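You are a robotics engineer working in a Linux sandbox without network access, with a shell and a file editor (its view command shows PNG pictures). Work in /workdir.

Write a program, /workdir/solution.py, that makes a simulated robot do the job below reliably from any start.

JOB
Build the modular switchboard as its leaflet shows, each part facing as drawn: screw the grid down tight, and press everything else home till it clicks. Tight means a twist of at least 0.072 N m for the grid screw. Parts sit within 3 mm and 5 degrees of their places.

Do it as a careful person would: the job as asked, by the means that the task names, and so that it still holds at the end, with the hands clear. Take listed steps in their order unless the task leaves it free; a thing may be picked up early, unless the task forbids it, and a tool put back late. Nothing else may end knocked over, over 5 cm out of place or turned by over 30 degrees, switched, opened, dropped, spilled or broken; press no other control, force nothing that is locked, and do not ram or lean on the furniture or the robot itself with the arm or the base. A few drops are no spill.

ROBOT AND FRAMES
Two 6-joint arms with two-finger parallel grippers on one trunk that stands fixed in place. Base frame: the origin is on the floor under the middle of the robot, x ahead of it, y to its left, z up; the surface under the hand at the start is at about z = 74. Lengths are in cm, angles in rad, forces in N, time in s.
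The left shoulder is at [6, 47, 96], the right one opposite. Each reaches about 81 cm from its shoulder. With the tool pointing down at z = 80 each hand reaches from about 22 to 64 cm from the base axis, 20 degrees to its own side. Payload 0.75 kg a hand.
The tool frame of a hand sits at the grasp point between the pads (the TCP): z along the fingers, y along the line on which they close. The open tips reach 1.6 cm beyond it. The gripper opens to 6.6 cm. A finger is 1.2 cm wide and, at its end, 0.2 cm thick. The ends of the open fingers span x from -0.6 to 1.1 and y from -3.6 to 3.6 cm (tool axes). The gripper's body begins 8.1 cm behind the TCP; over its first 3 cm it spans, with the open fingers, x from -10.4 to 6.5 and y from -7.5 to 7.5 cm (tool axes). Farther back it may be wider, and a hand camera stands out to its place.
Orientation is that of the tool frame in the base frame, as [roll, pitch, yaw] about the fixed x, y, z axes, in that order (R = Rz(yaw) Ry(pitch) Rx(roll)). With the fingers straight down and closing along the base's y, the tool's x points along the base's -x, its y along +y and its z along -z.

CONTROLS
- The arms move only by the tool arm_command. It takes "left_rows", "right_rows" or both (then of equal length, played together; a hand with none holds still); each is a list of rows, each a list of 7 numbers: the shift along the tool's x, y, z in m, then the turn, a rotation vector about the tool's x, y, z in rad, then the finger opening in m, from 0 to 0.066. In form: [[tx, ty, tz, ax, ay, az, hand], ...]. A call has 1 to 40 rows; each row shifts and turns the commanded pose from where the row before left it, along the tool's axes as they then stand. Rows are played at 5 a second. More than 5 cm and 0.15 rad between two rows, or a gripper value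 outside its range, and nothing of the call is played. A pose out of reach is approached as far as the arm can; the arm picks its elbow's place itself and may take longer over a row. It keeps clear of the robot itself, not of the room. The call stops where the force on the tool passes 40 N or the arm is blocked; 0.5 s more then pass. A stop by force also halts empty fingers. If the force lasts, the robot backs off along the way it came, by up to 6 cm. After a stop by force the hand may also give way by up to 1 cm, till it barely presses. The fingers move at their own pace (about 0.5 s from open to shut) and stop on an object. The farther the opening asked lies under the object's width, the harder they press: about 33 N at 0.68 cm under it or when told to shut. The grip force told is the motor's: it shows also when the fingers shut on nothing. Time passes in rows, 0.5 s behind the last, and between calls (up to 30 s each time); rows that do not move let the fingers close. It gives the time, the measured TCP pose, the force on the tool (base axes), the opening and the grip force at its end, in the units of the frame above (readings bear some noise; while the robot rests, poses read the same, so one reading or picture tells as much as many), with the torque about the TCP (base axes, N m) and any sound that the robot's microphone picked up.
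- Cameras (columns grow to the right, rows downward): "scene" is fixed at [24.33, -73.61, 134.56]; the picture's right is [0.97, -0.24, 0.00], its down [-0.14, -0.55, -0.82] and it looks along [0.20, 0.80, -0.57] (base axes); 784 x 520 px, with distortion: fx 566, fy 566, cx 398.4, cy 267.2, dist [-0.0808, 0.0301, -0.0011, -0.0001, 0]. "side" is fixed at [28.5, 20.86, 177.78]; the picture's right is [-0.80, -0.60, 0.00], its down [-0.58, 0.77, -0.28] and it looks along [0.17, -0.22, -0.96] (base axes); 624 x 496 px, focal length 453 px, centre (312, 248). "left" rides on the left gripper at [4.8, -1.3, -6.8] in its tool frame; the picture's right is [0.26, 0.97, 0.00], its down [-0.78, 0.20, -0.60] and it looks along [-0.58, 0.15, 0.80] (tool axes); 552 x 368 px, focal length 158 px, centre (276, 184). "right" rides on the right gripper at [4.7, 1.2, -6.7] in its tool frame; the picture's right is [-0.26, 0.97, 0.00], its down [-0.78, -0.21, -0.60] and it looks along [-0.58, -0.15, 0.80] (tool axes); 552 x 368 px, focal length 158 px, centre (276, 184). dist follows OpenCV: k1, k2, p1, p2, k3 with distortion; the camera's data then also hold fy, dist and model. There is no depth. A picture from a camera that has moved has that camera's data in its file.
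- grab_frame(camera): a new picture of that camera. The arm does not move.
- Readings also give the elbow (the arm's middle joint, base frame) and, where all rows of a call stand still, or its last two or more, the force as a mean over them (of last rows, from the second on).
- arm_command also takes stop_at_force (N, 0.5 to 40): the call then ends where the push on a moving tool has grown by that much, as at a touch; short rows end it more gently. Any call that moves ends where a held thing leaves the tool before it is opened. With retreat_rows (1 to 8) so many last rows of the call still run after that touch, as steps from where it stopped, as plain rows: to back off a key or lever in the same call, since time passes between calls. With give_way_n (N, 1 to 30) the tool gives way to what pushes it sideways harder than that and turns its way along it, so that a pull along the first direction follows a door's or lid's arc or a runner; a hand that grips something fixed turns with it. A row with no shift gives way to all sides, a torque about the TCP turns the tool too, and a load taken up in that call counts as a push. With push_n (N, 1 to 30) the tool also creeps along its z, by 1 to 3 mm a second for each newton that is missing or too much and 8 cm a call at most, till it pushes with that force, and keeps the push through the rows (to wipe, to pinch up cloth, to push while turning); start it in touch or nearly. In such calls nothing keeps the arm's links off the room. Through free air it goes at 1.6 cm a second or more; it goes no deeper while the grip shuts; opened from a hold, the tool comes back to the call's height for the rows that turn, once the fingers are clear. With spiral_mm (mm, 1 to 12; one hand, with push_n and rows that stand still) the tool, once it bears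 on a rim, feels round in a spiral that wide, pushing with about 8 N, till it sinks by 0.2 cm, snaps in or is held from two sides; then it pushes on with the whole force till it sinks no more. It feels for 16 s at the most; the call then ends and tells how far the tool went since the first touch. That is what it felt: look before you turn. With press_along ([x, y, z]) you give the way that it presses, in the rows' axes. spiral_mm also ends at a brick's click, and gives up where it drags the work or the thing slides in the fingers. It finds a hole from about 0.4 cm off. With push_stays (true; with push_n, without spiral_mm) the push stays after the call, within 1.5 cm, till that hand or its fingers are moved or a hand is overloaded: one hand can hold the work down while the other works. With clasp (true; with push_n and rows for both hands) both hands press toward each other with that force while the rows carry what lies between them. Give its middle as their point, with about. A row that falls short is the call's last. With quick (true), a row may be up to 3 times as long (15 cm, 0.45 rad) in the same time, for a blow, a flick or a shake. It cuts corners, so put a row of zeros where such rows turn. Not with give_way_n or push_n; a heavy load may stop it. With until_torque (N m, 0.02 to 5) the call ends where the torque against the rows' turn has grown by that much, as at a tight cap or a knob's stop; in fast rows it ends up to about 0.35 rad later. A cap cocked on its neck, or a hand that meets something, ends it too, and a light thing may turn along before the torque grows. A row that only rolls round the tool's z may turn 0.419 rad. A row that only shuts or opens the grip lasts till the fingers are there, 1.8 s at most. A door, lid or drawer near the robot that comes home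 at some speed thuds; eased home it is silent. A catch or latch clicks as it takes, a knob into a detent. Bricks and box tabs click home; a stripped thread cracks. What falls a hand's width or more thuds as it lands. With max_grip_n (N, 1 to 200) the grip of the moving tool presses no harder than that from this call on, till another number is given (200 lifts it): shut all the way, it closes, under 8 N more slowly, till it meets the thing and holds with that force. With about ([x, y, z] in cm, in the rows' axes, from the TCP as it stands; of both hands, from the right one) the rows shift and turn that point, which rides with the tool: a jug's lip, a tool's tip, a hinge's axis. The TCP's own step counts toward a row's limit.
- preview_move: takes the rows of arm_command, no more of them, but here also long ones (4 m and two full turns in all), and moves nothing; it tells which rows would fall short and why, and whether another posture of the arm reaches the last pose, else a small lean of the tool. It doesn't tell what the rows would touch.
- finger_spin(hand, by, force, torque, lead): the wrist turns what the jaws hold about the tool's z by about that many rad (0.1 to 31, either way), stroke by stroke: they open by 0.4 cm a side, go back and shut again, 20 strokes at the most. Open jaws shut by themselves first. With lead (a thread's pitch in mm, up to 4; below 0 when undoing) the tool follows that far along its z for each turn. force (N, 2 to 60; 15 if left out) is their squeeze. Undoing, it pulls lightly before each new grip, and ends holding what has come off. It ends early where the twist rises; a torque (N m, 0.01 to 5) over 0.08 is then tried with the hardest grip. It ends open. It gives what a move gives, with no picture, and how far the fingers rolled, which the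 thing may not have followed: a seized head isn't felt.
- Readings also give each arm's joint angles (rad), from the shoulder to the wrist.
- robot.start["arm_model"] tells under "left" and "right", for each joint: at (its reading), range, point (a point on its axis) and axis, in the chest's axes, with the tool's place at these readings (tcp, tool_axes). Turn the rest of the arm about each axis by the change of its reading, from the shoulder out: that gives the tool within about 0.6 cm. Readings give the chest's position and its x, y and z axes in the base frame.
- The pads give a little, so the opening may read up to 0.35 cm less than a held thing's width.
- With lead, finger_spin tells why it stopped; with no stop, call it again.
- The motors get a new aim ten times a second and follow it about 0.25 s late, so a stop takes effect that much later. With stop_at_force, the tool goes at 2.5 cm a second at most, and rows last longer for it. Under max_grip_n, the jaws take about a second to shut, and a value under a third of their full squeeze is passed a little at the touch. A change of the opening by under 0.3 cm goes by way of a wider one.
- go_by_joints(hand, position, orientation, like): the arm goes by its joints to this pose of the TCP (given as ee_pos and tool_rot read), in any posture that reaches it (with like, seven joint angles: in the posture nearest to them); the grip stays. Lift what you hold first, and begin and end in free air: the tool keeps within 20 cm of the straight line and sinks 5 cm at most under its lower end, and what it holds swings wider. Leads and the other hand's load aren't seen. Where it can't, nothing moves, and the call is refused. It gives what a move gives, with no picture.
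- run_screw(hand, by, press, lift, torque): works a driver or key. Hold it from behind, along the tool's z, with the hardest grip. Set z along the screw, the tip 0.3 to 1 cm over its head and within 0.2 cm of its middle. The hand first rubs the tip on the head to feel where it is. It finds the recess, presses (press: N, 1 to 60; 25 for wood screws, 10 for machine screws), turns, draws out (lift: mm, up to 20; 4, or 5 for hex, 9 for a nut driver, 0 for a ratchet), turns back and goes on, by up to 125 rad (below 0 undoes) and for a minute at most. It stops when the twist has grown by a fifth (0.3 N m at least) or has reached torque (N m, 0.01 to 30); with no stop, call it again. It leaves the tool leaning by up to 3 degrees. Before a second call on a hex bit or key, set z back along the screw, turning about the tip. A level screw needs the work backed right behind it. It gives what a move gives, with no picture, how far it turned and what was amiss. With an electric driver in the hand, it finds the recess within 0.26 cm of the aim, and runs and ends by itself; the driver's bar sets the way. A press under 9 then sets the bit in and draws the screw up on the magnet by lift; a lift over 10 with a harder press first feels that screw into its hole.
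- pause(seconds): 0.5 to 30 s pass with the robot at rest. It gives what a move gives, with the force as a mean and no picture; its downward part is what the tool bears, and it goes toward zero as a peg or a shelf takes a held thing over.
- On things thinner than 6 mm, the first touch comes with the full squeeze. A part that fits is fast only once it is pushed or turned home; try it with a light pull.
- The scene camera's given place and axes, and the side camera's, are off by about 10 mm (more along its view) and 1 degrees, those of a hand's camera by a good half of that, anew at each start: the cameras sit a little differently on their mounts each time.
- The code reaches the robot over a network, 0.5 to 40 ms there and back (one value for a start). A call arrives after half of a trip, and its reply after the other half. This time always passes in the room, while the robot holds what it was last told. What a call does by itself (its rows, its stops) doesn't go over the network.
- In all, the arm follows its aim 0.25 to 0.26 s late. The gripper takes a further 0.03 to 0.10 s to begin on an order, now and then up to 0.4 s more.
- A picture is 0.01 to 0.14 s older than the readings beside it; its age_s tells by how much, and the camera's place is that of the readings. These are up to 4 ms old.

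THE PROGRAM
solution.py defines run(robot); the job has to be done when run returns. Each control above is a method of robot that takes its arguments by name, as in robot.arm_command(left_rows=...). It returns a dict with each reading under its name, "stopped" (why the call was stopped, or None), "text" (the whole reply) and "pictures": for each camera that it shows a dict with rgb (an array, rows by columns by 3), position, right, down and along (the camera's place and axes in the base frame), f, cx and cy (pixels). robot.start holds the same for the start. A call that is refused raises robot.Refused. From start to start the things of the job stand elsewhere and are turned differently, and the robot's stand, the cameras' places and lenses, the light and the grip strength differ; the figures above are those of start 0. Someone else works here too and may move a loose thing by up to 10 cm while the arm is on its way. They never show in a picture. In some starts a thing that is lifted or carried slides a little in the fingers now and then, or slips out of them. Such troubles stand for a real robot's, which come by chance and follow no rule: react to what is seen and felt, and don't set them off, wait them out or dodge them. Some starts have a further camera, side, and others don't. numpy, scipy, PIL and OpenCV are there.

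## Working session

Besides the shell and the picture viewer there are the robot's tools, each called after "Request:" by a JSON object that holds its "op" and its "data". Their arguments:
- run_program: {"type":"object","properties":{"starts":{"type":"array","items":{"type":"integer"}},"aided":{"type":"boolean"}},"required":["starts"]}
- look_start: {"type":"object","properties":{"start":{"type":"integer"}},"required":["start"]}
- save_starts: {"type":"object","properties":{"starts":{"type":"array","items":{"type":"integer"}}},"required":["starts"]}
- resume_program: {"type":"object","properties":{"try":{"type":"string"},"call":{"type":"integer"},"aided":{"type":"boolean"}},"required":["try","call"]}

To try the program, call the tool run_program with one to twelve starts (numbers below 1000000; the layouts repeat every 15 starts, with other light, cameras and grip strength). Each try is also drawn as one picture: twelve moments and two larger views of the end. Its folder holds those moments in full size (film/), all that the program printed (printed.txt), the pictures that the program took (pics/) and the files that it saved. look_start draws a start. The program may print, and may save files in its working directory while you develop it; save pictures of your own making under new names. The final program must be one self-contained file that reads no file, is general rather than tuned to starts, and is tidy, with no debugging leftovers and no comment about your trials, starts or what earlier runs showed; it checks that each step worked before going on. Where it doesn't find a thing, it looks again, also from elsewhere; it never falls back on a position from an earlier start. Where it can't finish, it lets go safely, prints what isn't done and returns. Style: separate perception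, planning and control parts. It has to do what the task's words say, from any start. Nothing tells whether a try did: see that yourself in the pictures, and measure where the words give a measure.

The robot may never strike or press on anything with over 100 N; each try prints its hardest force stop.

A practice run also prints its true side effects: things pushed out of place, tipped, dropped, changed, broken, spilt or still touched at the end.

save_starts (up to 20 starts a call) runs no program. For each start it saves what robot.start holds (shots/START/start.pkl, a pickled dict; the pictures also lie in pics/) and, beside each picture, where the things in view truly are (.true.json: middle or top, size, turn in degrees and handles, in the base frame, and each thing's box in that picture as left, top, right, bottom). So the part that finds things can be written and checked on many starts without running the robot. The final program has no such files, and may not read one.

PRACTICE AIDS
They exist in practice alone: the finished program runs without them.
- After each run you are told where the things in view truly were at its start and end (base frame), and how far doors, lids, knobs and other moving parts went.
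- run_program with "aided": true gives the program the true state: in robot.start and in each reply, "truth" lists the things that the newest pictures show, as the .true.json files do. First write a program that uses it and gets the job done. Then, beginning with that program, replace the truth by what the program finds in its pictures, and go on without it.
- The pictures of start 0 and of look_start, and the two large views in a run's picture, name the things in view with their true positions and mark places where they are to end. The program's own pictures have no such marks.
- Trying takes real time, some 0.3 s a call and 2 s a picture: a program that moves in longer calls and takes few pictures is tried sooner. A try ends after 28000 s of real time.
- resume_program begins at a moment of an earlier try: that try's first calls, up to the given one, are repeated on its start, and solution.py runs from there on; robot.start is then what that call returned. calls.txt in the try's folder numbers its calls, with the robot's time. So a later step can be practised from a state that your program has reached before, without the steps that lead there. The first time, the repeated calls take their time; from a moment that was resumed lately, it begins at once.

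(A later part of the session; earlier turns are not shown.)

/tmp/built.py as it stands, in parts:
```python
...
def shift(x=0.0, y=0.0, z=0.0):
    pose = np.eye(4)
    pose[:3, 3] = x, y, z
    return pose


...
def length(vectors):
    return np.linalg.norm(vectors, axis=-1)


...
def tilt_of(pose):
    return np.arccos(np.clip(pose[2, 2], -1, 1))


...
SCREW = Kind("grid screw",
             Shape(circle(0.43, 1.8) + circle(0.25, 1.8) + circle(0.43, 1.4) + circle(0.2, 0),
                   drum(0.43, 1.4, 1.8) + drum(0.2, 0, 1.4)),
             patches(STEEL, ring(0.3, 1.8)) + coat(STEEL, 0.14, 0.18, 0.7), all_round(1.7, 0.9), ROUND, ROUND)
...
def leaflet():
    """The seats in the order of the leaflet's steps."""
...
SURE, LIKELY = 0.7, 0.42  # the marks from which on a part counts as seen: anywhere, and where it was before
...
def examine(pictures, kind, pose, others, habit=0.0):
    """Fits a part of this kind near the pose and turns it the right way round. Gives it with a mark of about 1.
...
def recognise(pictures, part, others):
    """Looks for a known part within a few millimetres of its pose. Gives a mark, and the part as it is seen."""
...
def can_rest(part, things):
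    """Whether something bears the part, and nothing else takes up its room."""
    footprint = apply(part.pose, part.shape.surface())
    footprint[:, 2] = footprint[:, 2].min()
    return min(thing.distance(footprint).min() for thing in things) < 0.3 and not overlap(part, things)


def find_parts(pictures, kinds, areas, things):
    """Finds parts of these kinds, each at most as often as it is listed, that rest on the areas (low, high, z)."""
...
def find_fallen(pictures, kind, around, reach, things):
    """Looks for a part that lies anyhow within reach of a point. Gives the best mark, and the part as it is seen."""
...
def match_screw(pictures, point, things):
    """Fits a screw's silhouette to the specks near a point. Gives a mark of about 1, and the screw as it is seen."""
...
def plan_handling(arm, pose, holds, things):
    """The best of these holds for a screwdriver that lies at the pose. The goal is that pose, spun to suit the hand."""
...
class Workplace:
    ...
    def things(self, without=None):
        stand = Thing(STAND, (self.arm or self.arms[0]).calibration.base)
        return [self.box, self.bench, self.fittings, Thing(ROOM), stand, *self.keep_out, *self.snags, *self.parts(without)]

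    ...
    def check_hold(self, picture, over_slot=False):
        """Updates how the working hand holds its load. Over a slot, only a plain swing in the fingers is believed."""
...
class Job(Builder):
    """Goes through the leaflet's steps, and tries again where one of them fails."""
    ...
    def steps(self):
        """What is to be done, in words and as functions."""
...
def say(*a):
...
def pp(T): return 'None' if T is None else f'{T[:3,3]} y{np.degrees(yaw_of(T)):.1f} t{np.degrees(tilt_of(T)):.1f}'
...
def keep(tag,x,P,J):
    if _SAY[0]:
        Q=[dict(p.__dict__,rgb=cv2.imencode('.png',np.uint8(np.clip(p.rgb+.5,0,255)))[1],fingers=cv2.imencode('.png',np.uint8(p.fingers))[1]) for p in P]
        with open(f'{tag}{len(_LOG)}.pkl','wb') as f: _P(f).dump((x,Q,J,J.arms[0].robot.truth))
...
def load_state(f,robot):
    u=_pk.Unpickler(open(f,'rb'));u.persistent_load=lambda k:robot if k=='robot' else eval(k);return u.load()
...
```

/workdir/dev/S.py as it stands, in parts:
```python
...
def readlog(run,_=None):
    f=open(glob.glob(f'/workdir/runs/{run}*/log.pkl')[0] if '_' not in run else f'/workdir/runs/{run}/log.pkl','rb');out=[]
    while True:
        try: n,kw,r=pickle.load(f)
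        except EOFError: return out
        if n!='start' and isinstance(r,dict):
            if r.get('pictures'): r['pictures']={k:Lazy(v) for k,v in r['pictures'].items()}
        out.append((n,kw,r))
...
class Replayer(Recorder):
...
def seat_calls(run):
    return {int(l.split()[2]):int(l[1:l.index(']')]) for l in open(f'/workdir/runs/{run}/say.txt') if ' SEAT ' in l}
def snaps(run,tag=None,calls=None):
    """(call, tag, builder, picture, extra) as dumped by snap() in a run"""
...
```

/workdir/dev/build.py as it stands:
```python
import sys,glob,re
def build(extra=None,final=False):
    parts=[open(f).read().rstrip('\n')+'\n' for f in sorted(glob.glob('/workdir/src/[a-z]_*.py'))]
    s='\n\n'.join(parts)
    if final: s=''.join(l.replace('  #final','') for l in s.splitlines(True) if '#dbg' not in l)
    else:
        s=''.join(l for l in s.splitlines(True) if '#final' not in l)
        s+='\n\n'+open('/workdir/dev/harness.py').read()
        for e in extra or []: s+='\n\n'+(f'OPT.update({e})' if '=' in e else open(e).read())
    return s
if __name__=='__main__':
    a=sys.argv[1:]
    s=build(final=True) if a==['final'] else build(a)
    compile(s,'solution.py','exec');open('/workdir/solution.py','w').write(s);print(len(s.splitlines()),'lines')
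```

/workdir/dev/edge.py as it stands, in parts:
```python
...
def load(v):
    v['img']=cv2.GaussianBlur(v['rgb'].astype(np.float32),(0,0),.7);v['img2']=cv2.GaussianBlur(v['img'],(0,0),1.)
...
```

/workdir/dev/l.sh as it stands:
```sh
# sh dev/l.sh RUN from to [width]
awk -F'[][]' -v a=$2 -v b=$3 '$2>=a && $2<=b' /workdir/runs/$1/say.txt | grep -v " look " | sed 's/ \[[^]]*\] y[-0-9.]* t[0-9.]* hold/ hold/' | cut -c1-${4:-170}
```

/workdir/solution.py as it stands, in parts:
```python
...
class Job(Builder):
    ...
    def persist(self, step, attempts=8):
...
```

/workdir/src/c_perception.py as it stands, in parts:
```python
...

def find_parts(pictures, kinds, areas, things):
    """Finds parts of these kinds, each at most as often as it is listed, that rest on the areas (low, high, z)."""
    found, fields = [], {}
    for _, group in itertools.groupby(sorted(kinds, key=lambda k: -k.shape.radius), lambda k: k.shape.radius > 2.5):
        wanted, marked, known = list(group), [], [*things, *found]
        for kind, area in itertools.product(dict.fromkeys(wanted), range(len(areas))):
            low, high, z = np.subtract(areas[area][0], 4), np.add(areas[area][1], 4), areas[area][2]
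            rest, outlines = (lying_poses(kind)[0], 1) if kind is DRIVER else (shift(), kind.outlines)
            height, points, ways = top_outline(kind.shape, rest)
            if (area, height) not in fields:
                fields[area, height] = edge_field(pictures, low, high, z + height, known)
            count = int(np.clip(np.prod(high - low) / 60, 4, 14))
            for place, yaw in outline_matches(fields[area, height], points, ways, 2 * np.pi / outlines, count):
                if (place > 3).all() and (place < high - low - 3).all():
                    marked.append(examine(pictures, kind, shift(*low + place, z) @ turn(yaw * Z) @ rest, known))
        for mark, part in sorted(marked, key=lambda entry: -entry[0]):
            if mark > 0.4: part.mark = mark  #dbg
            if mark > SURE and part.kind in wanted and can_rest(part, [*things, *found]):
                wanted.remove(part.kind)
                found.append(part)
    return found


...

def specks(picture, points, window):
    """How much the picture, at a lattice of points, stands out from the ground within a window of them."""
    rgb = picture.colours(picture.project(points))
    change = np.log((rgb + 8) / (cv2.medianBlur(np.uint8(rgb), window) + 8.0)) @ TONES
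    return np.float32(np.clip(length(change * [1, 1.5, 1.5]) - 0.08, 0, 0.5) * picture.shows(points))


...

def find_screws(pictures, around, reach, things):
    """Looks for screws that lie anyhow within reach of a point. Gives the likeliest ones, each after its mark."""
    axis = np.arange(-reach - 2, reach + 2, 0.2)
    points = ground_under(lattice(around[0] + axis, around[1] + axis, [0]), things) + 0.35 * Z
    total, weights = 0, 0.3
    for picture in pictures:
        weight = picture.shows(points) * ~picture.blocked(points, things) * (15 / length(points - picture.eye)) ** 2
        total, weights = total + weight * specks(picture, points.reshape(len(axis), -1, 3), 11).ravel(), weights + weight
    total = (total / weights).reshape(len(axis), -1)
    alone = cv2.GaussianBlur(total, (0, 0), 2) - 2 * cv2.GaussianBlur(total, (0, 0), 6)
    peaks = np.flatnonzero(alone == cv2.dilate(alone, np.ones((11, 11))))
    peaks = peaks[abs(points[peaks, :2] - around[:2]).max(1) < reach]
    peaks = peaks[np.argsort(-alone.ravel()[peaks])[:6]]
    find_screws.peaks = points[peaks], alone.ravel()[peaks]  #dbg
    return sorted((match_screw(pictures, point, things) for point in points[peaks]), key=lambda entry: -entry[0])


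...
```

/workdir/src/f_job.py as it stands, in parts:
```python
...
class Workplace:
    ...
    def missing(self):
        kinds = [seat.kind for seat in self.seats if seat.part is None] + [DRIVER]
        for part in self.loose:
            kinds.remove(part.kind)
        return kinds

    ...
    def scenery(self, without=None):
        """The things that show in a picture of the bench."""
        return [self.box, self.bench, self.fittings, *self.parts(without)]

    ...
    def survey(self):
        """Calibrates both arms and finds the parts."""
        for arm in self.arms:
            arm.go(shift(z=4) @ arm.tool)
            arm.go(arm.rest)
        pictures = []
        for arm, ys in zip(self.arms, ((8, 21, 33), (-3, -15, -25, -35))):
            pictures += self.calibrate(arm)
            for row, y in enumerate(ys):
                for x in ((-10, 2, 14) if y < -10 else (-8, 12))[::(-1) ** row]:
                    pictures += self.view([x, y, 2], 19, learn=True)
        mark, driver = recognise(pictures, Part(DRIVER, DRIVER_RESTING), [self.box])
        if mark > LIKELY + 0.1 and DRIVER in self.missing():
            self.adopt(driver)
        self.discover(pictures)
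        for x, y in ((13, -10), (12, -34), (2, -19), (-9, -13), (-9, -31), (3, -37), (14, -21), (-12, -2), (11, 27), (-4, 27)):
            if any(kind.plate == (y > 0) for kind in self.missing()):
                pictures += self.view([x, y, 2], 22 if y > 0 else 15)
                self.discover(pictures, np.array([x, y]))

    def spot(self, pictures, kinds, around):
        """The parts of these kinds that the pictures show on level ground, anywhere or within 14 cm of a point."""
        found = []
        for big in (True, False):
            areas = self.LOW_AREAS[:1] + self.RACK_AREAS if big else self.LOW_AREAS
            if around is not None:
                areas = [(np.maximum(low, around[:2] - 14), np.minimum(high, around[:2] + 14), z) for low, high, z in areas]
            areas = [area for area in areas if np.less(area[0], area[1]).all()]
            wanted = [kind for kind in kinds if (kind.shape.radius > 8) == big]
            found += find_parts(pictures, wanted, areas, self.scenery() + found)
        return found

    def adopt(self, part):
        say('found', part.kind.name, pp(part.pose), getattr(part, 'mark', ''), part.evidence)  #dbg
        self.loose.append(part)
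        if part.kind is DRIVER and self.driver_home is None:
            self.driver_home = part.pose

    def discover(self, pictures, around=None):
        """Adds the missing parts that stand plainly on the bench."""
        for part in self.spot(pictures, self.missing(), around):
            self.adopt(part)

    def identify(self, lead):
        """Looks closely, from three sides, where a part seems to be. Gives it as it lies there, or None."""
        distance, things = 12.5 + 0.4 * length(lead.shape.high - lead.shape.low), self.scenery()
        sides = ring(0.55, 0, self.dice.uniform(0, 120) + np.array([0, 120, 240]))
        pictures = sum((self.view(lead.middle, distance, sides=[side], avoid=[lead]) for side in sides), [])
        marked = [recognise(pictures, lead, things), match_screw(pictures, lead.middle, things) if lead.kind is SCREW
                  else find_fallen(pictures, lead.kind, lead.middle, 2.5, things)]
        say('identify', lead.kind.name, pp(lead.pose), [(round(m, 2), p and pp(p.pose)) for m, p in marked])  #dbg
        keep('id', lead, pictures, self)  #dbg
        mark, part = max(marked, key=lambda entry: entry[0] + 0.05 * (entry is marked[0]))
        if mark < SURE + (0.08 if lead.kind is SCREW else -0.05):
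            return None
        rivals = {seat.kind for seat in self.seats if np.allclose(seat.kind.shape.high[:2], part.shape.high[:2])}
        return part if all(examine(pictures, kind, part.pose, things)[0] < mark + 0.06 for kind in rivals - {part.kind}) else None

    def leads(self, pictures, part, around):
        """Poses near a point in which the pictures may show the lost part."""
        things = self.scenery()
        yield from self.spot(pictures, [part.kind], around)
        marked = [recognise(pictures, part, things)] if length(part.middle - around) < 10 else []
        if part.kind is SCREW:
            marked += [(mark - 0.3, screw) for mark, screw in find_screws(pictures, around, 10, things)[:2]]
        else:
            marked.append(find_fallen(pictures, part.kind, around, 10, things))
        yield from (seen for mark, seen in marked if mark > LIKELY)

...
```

```bash
cd /workdir && cat > /tmp/a.py <<'E'
from dev.ed import sub
sub('c','''def find_screws(pictures, around, reach, things):''','''def verify_screw(pictures, lead, things):
    """The screw that close pictures show near a lead, or None. One that lies has to match in edges and in silhouette."""
    mark, screw = recognise(pictures, lead, things)
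    if mark > 0.55 and tilt_of(screw.pose) < 0.1:
        return screw
    likeness, lying = match_screw(pictures, lead.middle, things)
    if lying is None or likeness + max(mark, recognise(pictures, lying, things)[0]) < 1.42:
        return None
    screw = screw if mark + 0.05 > likeness else lying
    return screw if can_rest(screw, things) else None


def find_screws(pictures, around, reach, things):''')
sub('c','''def specks(picture, points, window):''','''def verify_part(pictures, lead, things):
    """The part that close pictures show near a lead, or None; no other kind of its size may match better."""
    marked = [recognise(pictures, lead, things), find_fallen(pictures, lead.kind, lead.middle, 2.5, things)]
    mark, part = max(marked, key=lambda entry: entry[0] + 0.05 * (entry is marked[0]))
    if mark < SURE - 0.05:
        return None
    rivals = {seat.kind for seat in leaflet() if np.allclose(seat.kind.shape.high[:2], part.shape.high[:2])} - {part.kind}
    return part if all(examine(pictures, kind, part.pose, things)[0] < mark + 0.06 for kind in rivals) else None


def specks(picture, points, window):''')
sub('f','''        marked = [recognise(pictures, lead, things), match_screw(pictures, lead.middle, things) if lead.kind is SCREW
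...
    def leads(self''','''        part = (verify_screw if lead.kind is SCREW else verify_part)(pictures, lead, self.scenery())
        say('identify', lead.kind.name, pp(lead.pose), part and pp(part.pose))  #dbg
        keep('id', lead, pictures, self)  #dbg
        return part

    def leads(self''')
sub('f','''        distance, things = 12.5 + 0.4 * length(lead.shape.high - lead.shape.low), self.scenery()
''','''        distance = 12.5 + 0.4 * length(lead.shape.high - lead.shape.low)
''')
sub('c','''def find_parts(pictures, kinds, areas, things):''','''def find_parts(pictures, kinds, areas, things, least):''')
sub('c','''            if mark > SURE and part.kind in wanted''','''            if mark > least and part.kind in wanted''')
sub('f','''    def spot(self, pictures, kinds, around):''','''    def spot(self, pictures, kinds, around, least=SURE):''')
sub('f','''areas, self.scenery() + found)''','''areas, self.scenery() + found, least)''')
sub('f','''        yield from self.spot(pictures, [part.kind], around)''','''        yield from self.spot(pictures, [part.kind], around, SURE - 0.2 * (part.kind is SCREW))''')
sub('f','''                self.discover(pictures, np.array([x, y]))
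''','''                self.discover(pictures, np.array([x, y]))
        for lead in self.spot(pictures, self.missing(), None, LIKELY):
            if part := self.identify(lead):
                self.adopt(part)
''')
E
python3 - < /tmp/a.py; sed -n '/def identify/,/def search/p' src/f_job.py; for r in runs/064* runs/067*; do echo $r $(awk '/SEAT 1 /{exit} /found grid screw/{print $1,$(NF-1)}' $r/say.txt) $(awk '/SEAT 1 /{print $1; exit} /found/{n++} END{print n}' $r/say.txt); done
```

```text
    def identify(self, lead):
        """Looks closely, from three sides, where a part seems to be. Gives it as it lies there, or None."""
        distance = 12.5 + 0.4 * length(lead.shape.high - lead.shape.low)
        sides = ring(0.55, 0, self.dice.uniform(0, 120) + np.array([0, 120, 240]))
        pictures = sum((self.view(lead.middle, distance, sides=[side], avoid=[lead]) for side in sides), [])
        part = (verify_screw if lead.kind is SCREW else verify_part)(pictures, lead, self.scenery())
        say('identify', lead.kind.name, pp(lead.pose), part and pp(part.pose))  #dbg
        keep('id', lead, pictures, self)  #dbg
        return part

    def leads(self, pictures, part, around):
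        """Poses near a point in which the pictures may show the lost part."""
        things = self.scenery()
        yield from self.spot(pictures, [part.kind], around, SURE - 0.2 * (part.kind is SCREW))
        marked = [recognise(pictures, part, things)] if length(part.middle - around) < 10 else []
        if part.kind is SCREW:
            marked += [(mark - 0.3, screw) for mark, screw in find_screws(pictures, around, 10, things)[:2]]
        else:
            marked.append(find_fallen(pictures, part.kind, around, 10, things))
        yield from (seen for mark, seen in marked if mark > LIKELY)

    def search(self, part, views=None):
runs/064_start60 [132] 0.94 [132] 0.89 [132] 18
runs/064_start61 [135] 0.98 [135] 0.96 [135] 18
runs/064_start62 [135] 0.78 [135] 0.72 [143] 17
runs/064_start63 [135] 0.92 [135] 0.83 [135] 18
runs/064_start64 [135] 0.97 [135] 0.8 [159] 17
runs/064_start66 [135] 0.79 [159] 17
runs/064_start67 [135] 0.88 [135] 0.79 [135] 18
runs/064_start68 [135] 0.91 [138] 0.74 [138] 18
runs/064_start70 [135] 0.85 [135] 0.72 [135] 18
runs/064_start71 [136] 1.0 [136] 0.96 [136] 18
runs/064_start72 [135] 0.86 [135] 0.79 [135] 18
runs/064_start74 [135] 1.0 [135] 0.94 [135] 18
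runs/067_start75 [135] 0.91 [135] 0.85 [135] 18
runs/067_start77 [135] 0.89 [135] 0.87 [135] 18
runs/067_start78 [135] 0.98 [135] 0.86 [135] 18
runs/067_start79 [135] 0.88 [135] 0.81 [135] 18
runs/067_start81 [138] 0.85 [159] 17
runs/067_start82 [135] 0.89 [135] 0.77 [135] 18
runs/067_start83 [135] 0.89 [135] 0.85 [135] 18
runs/067_start85 [135] 0.83 [135] 0.71 [147] 18
runs/067_start86 [135] 0.91 [135] 0.88 [135] 18
runs/067_start87 [228] 0.98 [228] 0.92 [228] 18
runs/067_start88 [135] 0.88 [156] 0.79 [156] 18
runs/067_start89 [135] 0.93 [135] 0.89 [135] 18
```

```bash
cd /workdir && grep -n "DRIVER_RESTING\|^FITTINGS" -A6 src/b_models.py | head -50; cat > /tmp/a.py <<'E'
from dev.S import *
import dev.S as S,re;S._SAY[0]=''
for run,lo,hi in (('067_start83',1330,1420),('067_start75',1195,1213)):
  for i,t,J,p,x in snaps(run,'hold',set(range(lo,hi))):
    a=J.arm
    J.check_hold(p);o=f'{i} {pp(a.load.pose)} w{a.width}'
    for dx,dy in ((0,0),(0,1),(0,2),(-.3,0),(-.3,1),(0,-1)):
        o+=' | '+' '.join(f'{plan_handling(a,shift(dx,dy,r)@J.driver_home,[a.load.pose],J.things()).cost:.0f}' for r in (.35,.6,.9))
    print(o)
print(pp(J.driver_home))
E
python3 - < /tmp/a.py; sh dev/l.sh 067_start83 1320 1425 | grep -v "confirm"
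```

```text
153:FITTINGS = Shape(solids=CHOCKS + RACKS + DRIVER_REST + HOLDER + PEGS)
154-
155-ROOM = Shape(solids=span((MAT_X[1] - 0.2, 22), (-90, 43), (0, 2.1)) + span((21, 28), (-90, 43), (0, 4.5))
156-             + span((27, 35), (-120, 90), (0, 90)) + span((-12, 20), (-62, -42.6), (TABLE_Z, 1.3))
157-             + span((-12, 20), (-100, -62), (0, 8)) + span((20, 28), (-100, -55), (0, 36))
158-             + sum((span((20.9 + 0.6 * step, 28), (-21, 21), (4, 9 + 5 * step)) for step in range(6)), []))
159-CLUTTER = Shape(solids=span((TABLE_FRONT, MAT_X[1]), (-42, 42), (0, 4.5)))  # where any loose part may stand
--
335:DRIVER_RESTING = shift(15.3, HANDLE - 9.7) @ DRIVER_LYING
336-ROWS = {ROW_X: [AMBER, ROCKER, ROCKER, ROCKER, FAN], -ROW_X: [RED, SOCKET, BLANK, ROCKER, BELL]}
337-MODULES = sum(ROWS.values(), [])
338-
339-
340-def slots():
341-    """Each module's kind, the middle of its slot in the grid and half the slot's width."""
1340 [17.8   0.09  8.74] y-177.6 t116.8 w2.62 | inf inf -11 | inf inf -12 | inf inf inf | inf inf -11 | inf inf -12 | inf inf -10
1341 [17.76  0.05  8.79] y-177.1 t117.1 w2.62 | inf inf -11 | inf inf -12 | inf inf inf | inf inf -12 | inf inf -12 | inf inf -10
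1344 [17.77  0.    8.79] y-176.7 t117.0 w2.62 | inf inf -11 | inf inf -12 | inf inf inf | inf inf -12 | inf inf -12 | inf inf -10
1362 [17.73 -0.11  8.79] y-178.1 t116.8 w2.73 | inf inf -11 | inf inf -11 | inf inf inf | inf inf -11 | inf inf -11 | inf inf -9
1363 [17.71 -0.17  8.82] y-177.7 t117.0 w2.73 | inf inf -11 | inf inf -11 | inf inf inf | inf inf -11 | inf inf -12 | inf inf -9
1366 [17.68 -0.17  8.89] y-177.4 t117.2 w2.73 | inf inf -11 | inf inf -11 | inf inf inf | inf inf -11 | inf inf -12 | inf inf -9
1414 [17.68  0.43  8.98] y-178.9 t115.5 w1.92 | -1 -2 -2 | -1 -3 -3 | -0 -1 -3 | 0 -0 -2 | -1 -2 -3 | inf 2 -1
1415 [17.67  0.43  9.01] y-178.6 t115.6 w1.92 | -1 -2 -2 | -2 -3 -3 | -0 -1 -3 | 0 -0 -2 | -1 -2 -3 | inf 2 -1
1418 [17.7   0.21  8.98] y-178.5 t115.5 w1.92 | -1 -2 -2 | -2 -3 -3 | 1 -1 -3 | -0 -0 -2 | -1 -2 -4 | inf 2 -1
1205 [17.46 -0.35  9.69] y-179.0 t118.0 w2.45 | -2 -3 -4 | -2 -4 -5 | 2 -1 -3 | -1 -2 -3 | -2 -4 -4 | inf -0 -2
1206 [17.4  -0.42  9.79] y-178.8 t118.4 w2.45 | -2 -4 -4 | -2 -4 -5 | inf -0 -3 | -2 -2 -3 | -3 -4 -5 | inf -1 -2
1209 [17.38 -0.36  9.83] y-179.1 t118.5 w2.45 | -2 -4 -4 | -2 -4 -5 | inf -1 -3 | -2 -2 -3 | -3 -4 -5 | inf -1 -2
[15.44 -9.63  0.65] y0.4 t86.9
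[1326] set down <11 10 51|0.2 -0.4 0.0> [-7.1 3.6 10.4]
[1329] PLAN driver -3.62 [-3.89 13.37 2.85] [[-0.91 0. -0.42] [17.74 0. 8.69]] [0.07 0.59 1.89 0.72 0.81 1.05]
[1337] at <4 5 3|0.1 -0.1 0.0> [-0.2 1.1 5.1]
[1340] held 51 58 <5 9 1|1.0 -1.8 0.5> w 2.62
[1348] set down <1 3 76|-0.0 -0.1 -0.1> [-5.9 2.3 9. ]
[1351] PLAN driver -5.12 [-4.04 12.98 2.9 ] [[-0.91 0. -0.42] [17.74 0. 8.69]] [0.08 0.57 1.92 0.77 0.75 0.98]
[1359] at <5 5 11|-0.1 -0.0 0.0> [-5.2 0.7 2.5]
[1362] held 57 60 <-0 -11 1|1.0 -1.8 -0.1> w 2.73
[1370] set down <-13 -0 65|0.2 -0.1 -0.3> [-7.2 1.9 6.4]
[1373] PLAN driver -4.43 [-4.13 13.04 2.83] [[-0.91 0. -0.42] [17.74 0. 8.69]] [0.08 0.62 1.83 0.67 0.87 1.11]
[1382] at <5 -4 11|-0.2 -0.2 -0.2> [1.7 0.3 4.6]
[1383] width 1.94
[1385] FAILURE the fingers missed the screwdriver
[1386] PLAN driver -4.96 [-3.98 13.07 2.92] [[-0.91 0. -0.42] [17.74 0. 8.69]] [0.08 0.56 1.94 0.79 0.74 0.98]
[1396] at <-4 2 17|-0.3 0.1 0.1> [-11.3 4.4 15.3]
[1397] width 1.92
[1399] FAILURE the fingers missed the screwdriver
[1400] PLAN driver -4.29 [-3.82 13.09 2.83] [[-0.91 0. -0.42] [17.74 0. 8.69]] [0.08 0.56 1.96 0.8 0.72 0.98]
[1410] at <1 3 19|-0.1 0.2 0.4> [-9.4 3.5 17.2]
[1411] ! w 2.4 stopped in row 1 (left hand): the force on the tool passed its limit at 40 N (the readings are from after the stop)
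[1414] held 31 56 <3 43 15|-0.1 -0.5 1.2> w 1.92
[1422] set down <-15 -0 17|0.0 0.3 -0.2> [-8.9 4.8 1.2]
```

```bash
cd /workdir && python3 - <<'E'
from dev.ed import sub
sub('d','itertools.product(places, (0.35, 0.6))','itertools.product(places, (0.35, 0.6, 0.75, 0.9))')
E
sh dev/l.sh 067_start83 980 1090 | grep -v "confirm\|turn"; grep -h FAILURE runs/067*/say.txt | cut -d']' -f2 | sed 's/the [a-z]* [a-z]* \(switch\|bar\|push\)/the X/' | sort | uniq -c | sort -rn; grep -h END runs/067*/say.txt
```

```text
[981] REFUSED go_by_joints it found no way there; nothing moved
[983] REFUSED go_by_joints it found no way there; nothing moved
[988] tip 0.84 0.8 <0 9 -8|-1.3 1.3 -0.0> [0.12 0.06 0.79] 0.85 321 404
[1009] friction [0.19 0.17 0.17 0.15 0.11 0.04 0.13 0.09 0.08 0.04 0.04 0. 0.01 0.06 0.11 0.11 0.1 0.12 0.11 0.14 0.12]
[1016] tip -0.84 0.8 <-13 -9 4|-1.4 -1.5 -0.0> [-0.03 -0.14 0.94] 0.92 254 325
[1023] tip -0.84 0.8 <-0 1 -5|-0.9 0.6 -0.0> [0.02 -0.11 1. ] 0.89 301 405
[1030] REFUSED go_by_joints it found no way there; nothing moved
[1032] tip 0.84 0.8 <-0 -6 6|-2.3 1.9 -0.0> [0.06 -0.1 0.9 ] 0.91 267 330
[1037] REFUSED go_by_joints it found no way there; nothing moved
[1042] tip 0.84 0.8 <-9 -19 3|1.7 -2.0 -0.0> [-0.22 -0.17 0.48] 0.6 335 408
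[1049] no tip
[1052] REFUSED go_by_joints it found no way there; nothing moved
[1057] tip 0.84 1.6 <4 8 6|-1.6 1.8 0.0> [0.02 0.03 1.66] 0.85 325 409
[1063] REFUSED go_by_joints it found no way there; nothing moved
[1065] no tip
[1072] tip 0.84 1.6 <4 -19 7|-2.2 1.6 -0.0> [0.06 -0.23 1.83] 0.86 321 409
[1079] no tip
[1088] no tip
[1088] FAILURE the screwdriver's tip does not come over the screw
      5  FAILURE the X has shifted in the fingers
      4  FAILURE the grid screw is not where it was
      4  FAILURE the arm was stopped on its way
      4  FAILURE the X or a part beside it lies otherwise than it seemed
      3  FAILURE the X is not where it was
      2  FAILURE the fingers missed the screwdriver
      2  FAILURE something keeps the hand from the X
      2  FAILURE no hand can take the grid screw where it lies
      1  LAST FAILURE the X has shifted in the fingers
      1  FAILURE there is no free way for the arm
      1  FAILURE the screwdriver's tip does not come over the screw
      1  FAILURE the grid screw or a part beside it lies otherwise than it seemed
      1  FAILURE the grid screw has shifted in the fingers
      1  FAILURE the cream blank has shifted in the fingers
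      1  FAILURE the amber indicator does not go into its seat
      1  FAILURE the X does not sit in the fingers
      1  FAILURE the X does not go into its seat
[1977] END clock 3100.7 real 3960.54 cpu 612.6 MB 646
[1704] END clock 2227.2 real 3054.12 cpu 264.73 MB 282
[1519] END clock 2036.0 real 2767.46 cpu 216.71 MB 252
[1372] END clock 1872.8 real 2639.29 cpu 218.47 MB 355
[1339] END clock 3100.8 real 3622.04 cpu 937.37 MB 505
[1567] END clock 2176.8 real 2981.66 cpu 264.27 MB 346
[2220] END clock 3100.3 real 4200.25 cpu 622.93 MB 456
[1810] END clock 2376.5 real 3260.04 cpu 251.99 MB 227
[1734] END clock 2498.2 real 3379.5 cpu 339.08 MB 362
[1767] END clock 2406.3 real 3224.81 cpu 254.58 MB 380
[1268] END clock 1949.9 real 2741.57 cpu 254.37 MB 277
[1610] END clock 2205.1 real 3029.34 cpu 267.5 MB 259
```

```bash
cd /workdir && for r in runs/067*; do grep -B2 "FAILURE \(the grid screw\|no hand\|there is no\|something\|.*not where\|.*not sit\)" $r/say.txt | grep -v " look " | cut -c1-150 | sed "s/^/${r#runs/067_start} /"; done
```

```text
75 [1627] confirm white rocker switch 0.41 <4 73 -3|-1.3 -0.9 -2.9> 0.0
75 [1627] lost white rocker switch [-9.1 24.75 1.11] y180.0 t90.0
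75 [1627] FAILURE the white rocker switch is not where it was
81 [577] found grid screw [10.25 22.07 2.39] y-10.0 t80.0 0.0
81 [577] lost grid screw [10.25 22.07 2.39] y-10.0 t80.0
81 [577] FAILURE no hand can take the grid screw where it lies
81 --
81 [639] found grid screw [12.75 22.03 1.64] y10.0 t70.0 0.0
81 [639] lost grid screw [12.75 22.03 1.64] y10.0 t70.0
81 [639] FAILURE no hand can take the grid screw where it lies
81 --
81 [861] confirm grid screw 0.0
81 [861] lost grid screw [14.06 -18.39 1.65] y-170.0 t90.0
81 [861] FAILURE the grid screw is not where it was
81 --
81 [1007] confirm grid screw 0.17 <-11 -10 -2|0.2 -1.9 1.1> 0.0
81 [1007] lost grid screw [17.65 -6.92 -0.53] y-160.0 t30.0
81 [1007] FAILURE the grid screw is not where it was
85 [399] confirm grid screw 0.9 <11 -3 -0|0.0 0.0 0.0> 0.0
85 [399] lost red power switch [-10.61 -16.58 -0. ] y35.0 t0.5
85 [399] FAILURE the grid screw or a part beside it lies otherwise than it seemed
86 [264] at <-6 2 -5|-0.0 -0.0 -0.1> [10.5 7.6 -3.7]
86 [267] hold 1.89 19 53
86 [267] FAILURE the green earth bar does not sit in the fingers
86 --
86 [281] confirm green earth bar 0.26 <7 -58 0|-0.0 -0.0 -0.4> 0.0
86 [281] lost green earth bar [ 8.9 -29. 0. ] y-90.0 t0.0
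86 [281] FAILURE the green earth bar is not where it was
87 [90] FAILURE there is no free way for the arm
88 [199] at <29 18 33|0.4 -0.6 0.1> [-1.8 -1.2 2.6]
88 [199] lost blue neutral bar [12. -20.74 0.17] y0.2 t0.3
88 [199] FAILURE something keeps the hand from the blue neutral bar
88 --
88 [221] confirm blue neutral bar 0.0
88 [221] lost blue neutral bar [12.07 -20.83 0.11] y0.3 t0.2
88 [221] FAILURE the blue neutral bar is not where it was
88 --
88 [510] gauge 0.63
88 [512] turned 0.84 0.67 [-0.91 7.63 8.47] y60.9 t41.8 [0.1 9.06 5.02] y-1.0 t0.1
88 [512] FAILURE the grid screw has shifted in the fingers
88 --
88 [530] confirm grid screw 0.1 <-54 -3 -0|0.0 -0.1 0.0> 0.0
88 [530] lost grid screw [-10.6 8.5 0. ] y0.0 t0.0
88 [530] FAILURE the grid screw is not where it was
88 --
88 [573] confirm grid screw 0.0
88 [573] lost grid screw [-3.1 25. 0. ] y0.0 t0.0
88 [573] FAILURE the grid screw is not where it was
89 [1401] at <51 21 53|-0.2 -0.8 -0.2> [12.1 -11.1 1.1]
89 [1401] lost white rocker switch [10.67 -3.08 0.03] y89.2 t0.2
89 [1401] FAILURE something keeps the hand from the white rocker switch
```

```bash
cd /workdir && cat > /tmp/a.py <<'E'
from dev.ed import sub
sub('f','''WIDE_PINCH = 2.6  # the opening over the wall, which takes in a screw that leans
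''','''WIDE_PINCH = 2.6  # the opening over the wall, which takes in a screw that leans
PATIENCE = 2400  # in s: how long one step is tried before the job is given up
''')
sub('f','''        self.sounds = collections.Counter()
''','''        self.sounds = collections.Counter()
        self.clock, self.deadline = robot.start["clock"], np.inf
''')
sub('f','''        """Takes in the sounds, and the readings of both arms, as the idle one creeps."""
''','''        """Takes in the time, the sounds, and the readings of both arms, as the idle one creeps."""
        self.clock = reply["clock"]
''')
sub('f','''            if part.kind not in self.missing():
                break
            self.arm.opening''','''            if part.kind not in self.missing() or self.clock > self.deadline:
                break
            self.arm.opening''')
sub('f','''    def persist(self, step, attempts=8):
''','''    def persist(self, step, attempts=14):
        self.deadline = self.clock + PATIENCE
''')
sub('f','''                if attempt == attempts - 1:
''','''                if attempt == attempts - 1 or self.clock > self.deadline:
''')
E
python3 - < /tmp/a.py; python3 dev/build.py final; awk '{n=length($0); if(n>120)a++; if(n>125)b++; if(n>130)c++} END{print a,b,c}' solution.py; python3 -m pyflakes solution.py 2>&1 | head; cat src/a_geometry.py | head -60
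```

```text
3055 lines
52 12 1
python3.13: No module named pyflakes
"""Builds the modular switchboard of the leaflet with two arms and their hand cameras.

Lengths are in cm, angles in rad, poses are 4 x 4 matrices. The work frame has its origin under the
middle of the wall box, on the mat, with x away from the robot, y to its left and z up.

The file has five parts: geometry, models, perception, planning and control.
"""
import collections
import contextlib
import functools
import itertools
from dataclasses import dataclass, field, replace

import cv2
import numpy as np
from scipy.spatial.transform import Rotation

# ======================================================================================
# Geometry
# ======================================================================================

DEG = np.pi / 180
X, Y, Z = np.eye(3)


def shift(x=0.0, y=0.0, z=0.0):
    pose = np.eye(4)
    pose[:3, 3] = x, y, z
    return pose


def turn(rotation_vector):
    pose = np.eye(4)
    pose[:3, :3] = cv2.Rodrigues(np.asarray(rotation_vector, float))[0]
    return pose


def inverse(pose):
    result = np.eye(4)
    result[:3, :3] = pose[:3, :3].T
    result[:3, 3] = -pose[:3, :3].T @ pose[:3, 3]
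    return result


def apply(pose, points):
    return np.asarray(points, float) @ pose[:3, :3].T + pose[:3, 3]


def nudged(pose, step):
    """The pose shifted by step[:3] and turned about its own origin by step[3:], in outer axes."""
    result = turn(step[3:]) @ pose
    result[:3, 3] = pose[:3, 3] + step[:3]
    return result


def difference(pose, reference):
    """The step that nudges the reference into the pose."""
    rotation = Rotation.from_matrix(pose[:3, :3] @ reference[:3, :3].T)
    return np.r_[pose[:3, 3] - reference[:3, 3], rotation.as_rotvec()]
```

```bash
cd /workdir && sed -n 160,382p src/d_planning.py
```

```text
def crowding_cost(arm, tools, opening, things):
    """The cost of the hand's nearness to things while it comes down to the tool poses."""
    opening, descent = min(opening, WIDEST), np.array([backed_off(tools, rise) for rise in (0, 1, 2.5, 4.5)])
    body = hand_points(opening, arm.calibration.mount)
    exposed = [thing for thing in things if isinstance(thing, Part) and thing.exposed]
    room = np.min([clearance(body, poses, [thing for thing in things if thing not in exposed]) for poses in descent], 0)
    costs = np.where(room > -0.1, (np.maximum(0.6 - room, 0) / 0.33) ** 2, np.inf)
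    for part in exposed:
        near = np.flatnonzero(np.isfinite(costs) & (length(tools[:, :3, 3] - part.pose[:3, 3]) < 20))
        if len(near):
            poses = descent[:3, near]
            rim = (apply(part.pose, part.shape.edges[:, 0]) - poses[..., None, :3, 3]) @ poses[..., :3, :3]
            room = np.minimum([clearance(body, at, [part]) for at in poses], finger_distance(rim, opening).min(-1)).min(0)
            wanted = 1.4 if part.pose[0, 3] < MAT_X[0] + 2 else 0.85
            costs[near] += np.where(room > 0, (np.maximum(wanted - room, 0) / 0.3) ** 2, np.inf)
    return costs


def grasp_costs(arm, tools, openings, things):
    """What it costs to have the hand at each of the tool poses, with the fingers that far open."""
    costs = posture_cost(arm, tools)
    for opening in set(openings):
        chosen = (costs < 30) & (openings == opening)
        costs[chosen] += crowding_cost(arm, tools[chosen], opening, things)
    return np.where((costs < 30) & (openings < WIDEST), costs, np.inf)


def askew(tools, widths, skew, lean, gap):
    """The grasps skewed about the upright through their pads and leant sideways, and the openings that they need."""
    turned, sideways = tools.copy(), unit(np.cross(tools[:, :3, 1], Z))
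    turned[:, :3, :3] = Rotation.from_rotvec(skew * Z + lean * sideways).as_matrix() @ tools[:, :3, :3]
    turned[:, :3, 3] += (tools[:, :3, :3] - turned[:, :3, :3]) @ PAD
    return turned, (widths + 2.3 * abs(np.sin(skew))) / np.cos(skew) + 0.5 * abs(lean) + gap


@dataclass
class Carry:
    """One way to take a part and to put it somewhere else."""
    cost: float = np.inf
    arm: object = None
    take: np.ndarray = None  # the tool in the part's frame as the fingers close
    opening: float = 0.0
    held: np.ndarray = None  # the part in the tool's frame once they have closed
    width: float = 0.0
    goal: np.ndarray = None
    final: bool = True  # whether the goal is the part's seat, and not a place to change the grasp
    then: object = None  # the carry that is to follow

    def ends(self, pose):
        """The tool's poses wherever it takes or leaves a part that starts from this pose."""
        return [pose @ self.take, self.goal @ inverse(self.held), *(self.then.ends(self.goal) if self.then else ())]


def cheapest(carries):
    return min(carries, key=lambda carry: carry.cost, default=Carry())


def plan_takes(arms, kind, pose, things, manners=(SQUARE,)):
    """For each arm its best grasps of a part: their numbers, and for each the cost, the tool's pose and the opening."""
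    tools, widths, drawbacks = grasps(kind)
    takes, openings = map(np.array, zip(*(askew(pose @ tools, widths, *manner) for manner in manners)))
    options = []
    for arm in arms:
        costs = np.array([grasp_costs(arm, *each, things) for each in zip(takes, openings)])
        costs += SKEW_COST * length(np.subtract(manners, manners[0]))[:, None] + drawbacks
        usable = np.argsort(costs.min(0))[:min(np.isfinite(costs.min(0)).sum(), 150)]
        best = costs.argmin(0)[usable], usable
        options += [(arm, usable, costs[best], takes[best], openings[best])] if len(usable) else []
    return options


def plan_direct(arms, kind, pose, goals, things, gap=FINGER_GAP, options=None):
    """The best way to move a part to one of the goals in a single grasp, which opens by the gap there."""
    tools, widths, _ = grasps(kind)
    options, carries = plan_takes(arms, kind, pose, things) if options is None else options, []
    for (arm, usable, costs, takes, openings), goal in itertools.product(options, goals):
        total = costs + 1.5 * grasp_costs(arm, goal @ tools[usable], widths[usable] + gap, things)
        i, grasp = total.argmin(), usable[total.argmin()]
        carries.append(Carry(total[i], arm, inverse(pose) @ takes[i], openings[i], inverse(tools[grasp]), widths[grasp], goal))
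    return cheapest(carries)


def free_places(kind, rests, things):
    """Poses on the mat, in these ways of resting, where the part has room all round; for a plate, the empty racks."""
    if kind.plate:
        places = np.array([shift(*place) @ t for place in RACK_PLACES for t in kind.turns(2)])
        return places[clearance((kind.shape.surface() * 0.9, 0), shift(z=0.3) @ places, things) > 0.1]
    spots = [shift(*spot) for spot in lattice(np.arange(-10.6, 18, 1.5), np.arange(-38, 38, 1.5), [0])]
    yaws = kind.turns(1 if kind.symmetry == ROUND and len(rests) == 1 else 12)
    places = (np.array(spots)[:, None] @ np.array([yaw @ rest for yaw in yaws for rest in rests])).reshape(-1, 4, 4)
    corners = kind.shape.corners() @ np.swapaxes(places[:, :3, :3], 1, 2) + places[:, None, :3, 3]
    places = places[((corners[..., 0] > MAT_X[0]) & (abs(corners[..., 1]) < MAT_Y[1])).all(1)]
    places = np.random.default_rng(0).permutation(places)[:12_000]
    others = [thing for thing in things if thing.shape is not BENCH]
    for points, rise in ((kind.shape.corners(), 0), (kind.shape.surface(), 0), (kind.shape.surface(), 1.5)):
        places = places[clearance((points, 0), shift(z=rise) @ places, others) > 1.0]
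    return places


def plan_relay(arms, part, places, things, goals=(), manners=(SQUARE,)):
    """A carry to one of the places; where goals are given, to one from which a second carry leads to them."""
    tools, options = grasps(part.kind)[0], plan_takes(arms, part.kind, part.pose, things, manners)

    def ease(ends):
        costs = np.full(len(places), np.inf)
        for arm, usable, there, *_ in ends:
            place, grasp = np.nonzero(places[:, 2, :3] @ tools[usable, :3, 2].T < -np.cos(STEEPEST))
            np.minimum.at(costs, place, there[grasp] + posture_cost(arm, places[place] @ tools[usable[grasp]]))
        return costs

    def toppling(poses):
        return (part.kind is SCREW) * (10 + np.maximum(MAT_X[0] + 5 - poses[..., 0, 3], 0))

    rough = ease(options) + toppling(places)
    if goals:
        seating = [(0, 0, SEAT_GAP)]
        rough += ease(sum((plan_takes(arms, part.kind, goal, things, seating) for goal in goals[:2]), []))
    best, tried = Carry(), 0
    while rough.min(initial=np.inf) < best.cost - 1 and tried < (10 if best.arm else 60):
        place, tried = places[rough.argmin()], tried + 1
        rough += 1.5 * (length(places[:, :3, 3] - place[:3, 3]) < 2) * (places[:, :3, 0] @ place[:3, 0] > 0.8)
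        first = plan_direct(arms, part.kind, part.pose, [place], things, options=options)
        first.cost += toppling(place)
        if goals:
            first.then = plan_direct(arms, part.kind, place, goals, things, SEAT_GAP)
            first.cost += first.then.cost
        best = cheapest([best, first])
    return replace(best, cost=best.cost + RELAY_COST, final=False)


def plan_towards(arms, parts, seat_pose, things):
    """Of these like parts the one that is the easiest to bring to the seat, and its next carry."""
    kind = parts[0].kind
    goals = [seat_pose @ t for t in kind.turns(kind.symmetry)]

    def direct(part, around):
        facing_shows = tilt_of(part.pose) < 0.5 or kind.symmetry == kind.outlines
        return plan_direct(arms, kind, part.pose, goals, around, SEAT_GAP) if facing_shows else Carry()

    def relay(part, around):
        return plan_relay(arms, part, free_places(kind, [shift()], around), around, goals)

    def fetch(part, around):
        """Stands up what has fallen, and brings nearer what no hand can take squarely."""
        if tilt_of(part.pose) > 0.1 or np.isinf(plan_direct(arms, kind, part.pose, [part.pose], around).cost):
            return plan_relay(arms, part, free_places(kind, [shift()], around), around, manners=AWKWARD)
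        return Carry()

    def roll_over(part, around):
        """Lays what has fallen on its side, at a place where another grasp can stand it up."""
        if tilt_of(part.pose) > 0.6 and not kind.plate:
            sides = [rest @ t for rest in lying_poses(kind) if tilt_of(rest) < 2 for t in kind.turns(2)]
            upright = [shift(-4, 0, 10) @ t for t in kind.turns(4)]
            return plan_relay(arms, part, free_places(kind, sides, around), around, upright, AWKWARD)
        return Carry()

    best = parts[0], Carry()
    ways = (0, direct), (RELAY_COST + 4, relay), (99, fetch), (99, roll_over)
    for (good_enough, way), part in itertools.product(ways, parts):
        if best[1].cost > good_enough:
            carry = way(part, [thing for thing in things if thing is not part])
            best = min(best, (part, carry), key=lambda plan: plan[1].cost)
    return best


def plan_carry(arms, parts, seat_pose, things, loose):
    """The next part to take, and its carry: one of these like parts, or a loose one that is in the hand's way."""
    best = plan_towards(arms, parts, seat_pose, things)
    if best[1].cost < CRAMPED:
        return best
    movable = [other for other in loose if other not in parts and other.exposed]
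    part, carry = plan_towards(arms, parts, seat_pose, [thing for thing in things if thing not in movable])
    if carry.cost + CRAMPED < best[1].cost + RELAY_COST:
        ends = np.array(carry.ends(part.pose))
        kept_free = [Thing(Shape(solids=block(9, 5, -12, 2, -2)), end) for end in ends]
        nuisance = {other: crowding_cost(carry.arm, ends, carry.opening, [other]).max()
                    + 99 * (clearance((part.shape.surface(), 0), carry.goal, [other]) < 1) for other in movable}
        for other in sorted((other for other in movable if nuisance[other] > 2), key=nuisance.get, reverse=True):
            around = [thing for thing in things if thing is not other]
            aside = plan_relay(arms, other, free_places(other.kind, [shift()], around + kept_free), around)
            if aside.cost + 4 < best[1].cost:
                return other, aside
    return best


def plan_set_down(arm, things):
    """A free place near the hand where it can stand or lay down what it holds."""
    kind = arm.load.kind
    lying = [rest @ t for rest in lying_poses(kind) for t in kind.turns(kind.outlines)]
    for rests in ([shift()], lying):
        places = free_places(kind, rests, things)
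        tools = places @ inverse(arm.load.pose)
        costs = posture_cost(arm, tools) + 0.05 * length(tools[:, :3, 3] - arm.tool[:3, 3])
        near = np.argsort(costs)[:200]
        costs = costs[near] + crowding_cost(arm, tools[near], arm.width + FINGER_GAP, things)
        if np.isfinite(costs).any():
            return places[near[costs.argmin()]]
    raise Failure(f"there is no place to put the {kind.name} down")


def plan_press(arms, part, point, things):
    """The arm, the opening and the tool's pose with which the fingertips touch the part on both sides of the point."""
    tools, widths, _ = grasps(part.kind)
    tools, openings = part.pose @ tools, (0.78 if part.kind is FAN else 0.5) * widths
    lowest = FINGERTIP - np.clip(5 * tools[:, 2, :1], -0.48, 0.48) * X
    tools[:, :3, 3] = point - (tools[:, :3, :3] @ lowest[..., None])[..., 0]
    costs = np.array([grasp_costs(arm, shift(z=0.2) @ tools, openings, things) for arm in arms])
    if np.isinf(costs.min()):
        raise Failure(f"no hand can press on the {part.kind.name}")
    arm, best = np.unravel_index(costs.argmin(), costs.shape)
    return arms[arm], openings[best], tools[best]


def plan_turning(arms, point):
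    """The arm that can best spin its upright tool over the point, and the tool's pose at the start of a stroke."""
    options = []
    for arm in arms:
        tool = within_reach(arm, shift(*point) @ FINGERS_DOWN @ shift(z=-FINGERTIP[2]))
        tool = shift(*point - apply(tool, FINGERTIP * Z)) @ tool
        tool = tool @ turn(-arm.linkage.sense * arm.calibration.joints(tool)[5] * Z)
        options.append((strain(arm, tool) + 100 * tilt_of(tool @ FINGERS_DOWN), arm, tool @ turn(-STROKE / 2 * Z)))
    cost, arm, tool = min(options, key=lambda option: option[0])
    if np.isinf(cost):
```

```bash
cd /workdir && cat > /tmp/a.py <<'E'
from dev.ed import sub
sub('d','''    """A step did not work."""
''','''    """A step did not work."""


SETBACKS = Failure, ValueError  # the latter where a fit or a plan has nothing to go on
''')
sub('f','''            except Failure as failure:
                say('FAILURE', failure)  #dbg
''','''            except SETBACKS as failure:
                say('FAILURE', failure if isinstance(failure, Failure) else _tb.format_exc())  #dbg
''')
sub('f','''            with contextlib.suppress(Failure):''','''            with contextlib.suppress(*SETBACKS):''')
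sub('f','''    except Failure as failure:
        print(f"Stopped''','''    except SETBACKS as failure:
        print(f"Stopped''')
E
python3 - < /tmp/a.py; cat > /tmp/a.py <<'E'
from dev.S import *
import dev.S as S,re
S._SAY[0]=''
if sys.argv[1]=='a':
    run='067_start81';LG=readlog(run);R=Replayer(LG,0);J=Job(R);S.keep=lambda *a:0
    _i=J.identify
    def ident(l): print('lead',R.i,l.kind.name,pp(l.pose),l.mark);return _i(l)
    J.identify=ident
    try: J.persist(J.survey)
    except Done as e: print('done',e,J.clock,J.deadline)
else:
  for run in ('067_start79','067_start77'):
    LG=readlog(run);sc=seat_calls(run)
    for k in (1,3,4,6,10,11,12,13,14,15,20,21):
        R=Replayer(LG,sc[k]);J=load_state(f'runs/{run}/state{k}.pkl',R);J.clock=0
        for a in J.arms: a.on_reply=J.heed
        try: J.persist(J.steps()[k][1]);print(k,'ok',R.i,sc.get(k+1),end='; ')
        except Done as e: print(k,'diverged',e,sc[k],sc.get(k+1),end='; ')
    print()
E
(python3 - a < /tmp/a.py > /tmp/o1 2>&1 &  python3 - b < /tmp/a.py > /tmp/o2 2>&1; wait); cat /tmp/o1 /tmp/o2 | cut -c1-600
```

```text
lead 159 grid screw [ 15.82 -28.7    0.48] y0.0 t0.1 0.5926652007574901
done 168 268.9 2400.0
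1 ok 192 192; 3 ok 254 254; 4 diverged 310 254 402; 6 ok 641 641; 10 ok 952 952; 11 diverged 967 952 982; 12 diverged 1000 982 1011; 13 diverged 1032 1011 1054; 14 diverged 1073 1054 1085; 15 diverged 1109 1085 1156; 20 ok 1332 1332; 21 ok 1368 None; 
1 ok 210 210; 3 ok 283 283; 4 diverged 399 283 442; 6 ok 769 769; 10 diverged 1071 1026 1091; 11 diverged 1117 1091 1136; 12 diverged 1156 1136 1212; 13 diverged 1253 1212 1310; 14 diverged 1329 1310 1399; 15 diverged 1429 1399 1463; 20 ok 1647 1647; 21 ok 1700 None; 
```

```bash
cd /workdir && cp -r src bak/src_068 && python3 dev/build.py clock=4000 && df -h . | tail -1
```

```text
3235 lines
/dev/vda        252G   17G   65G  21% /
```

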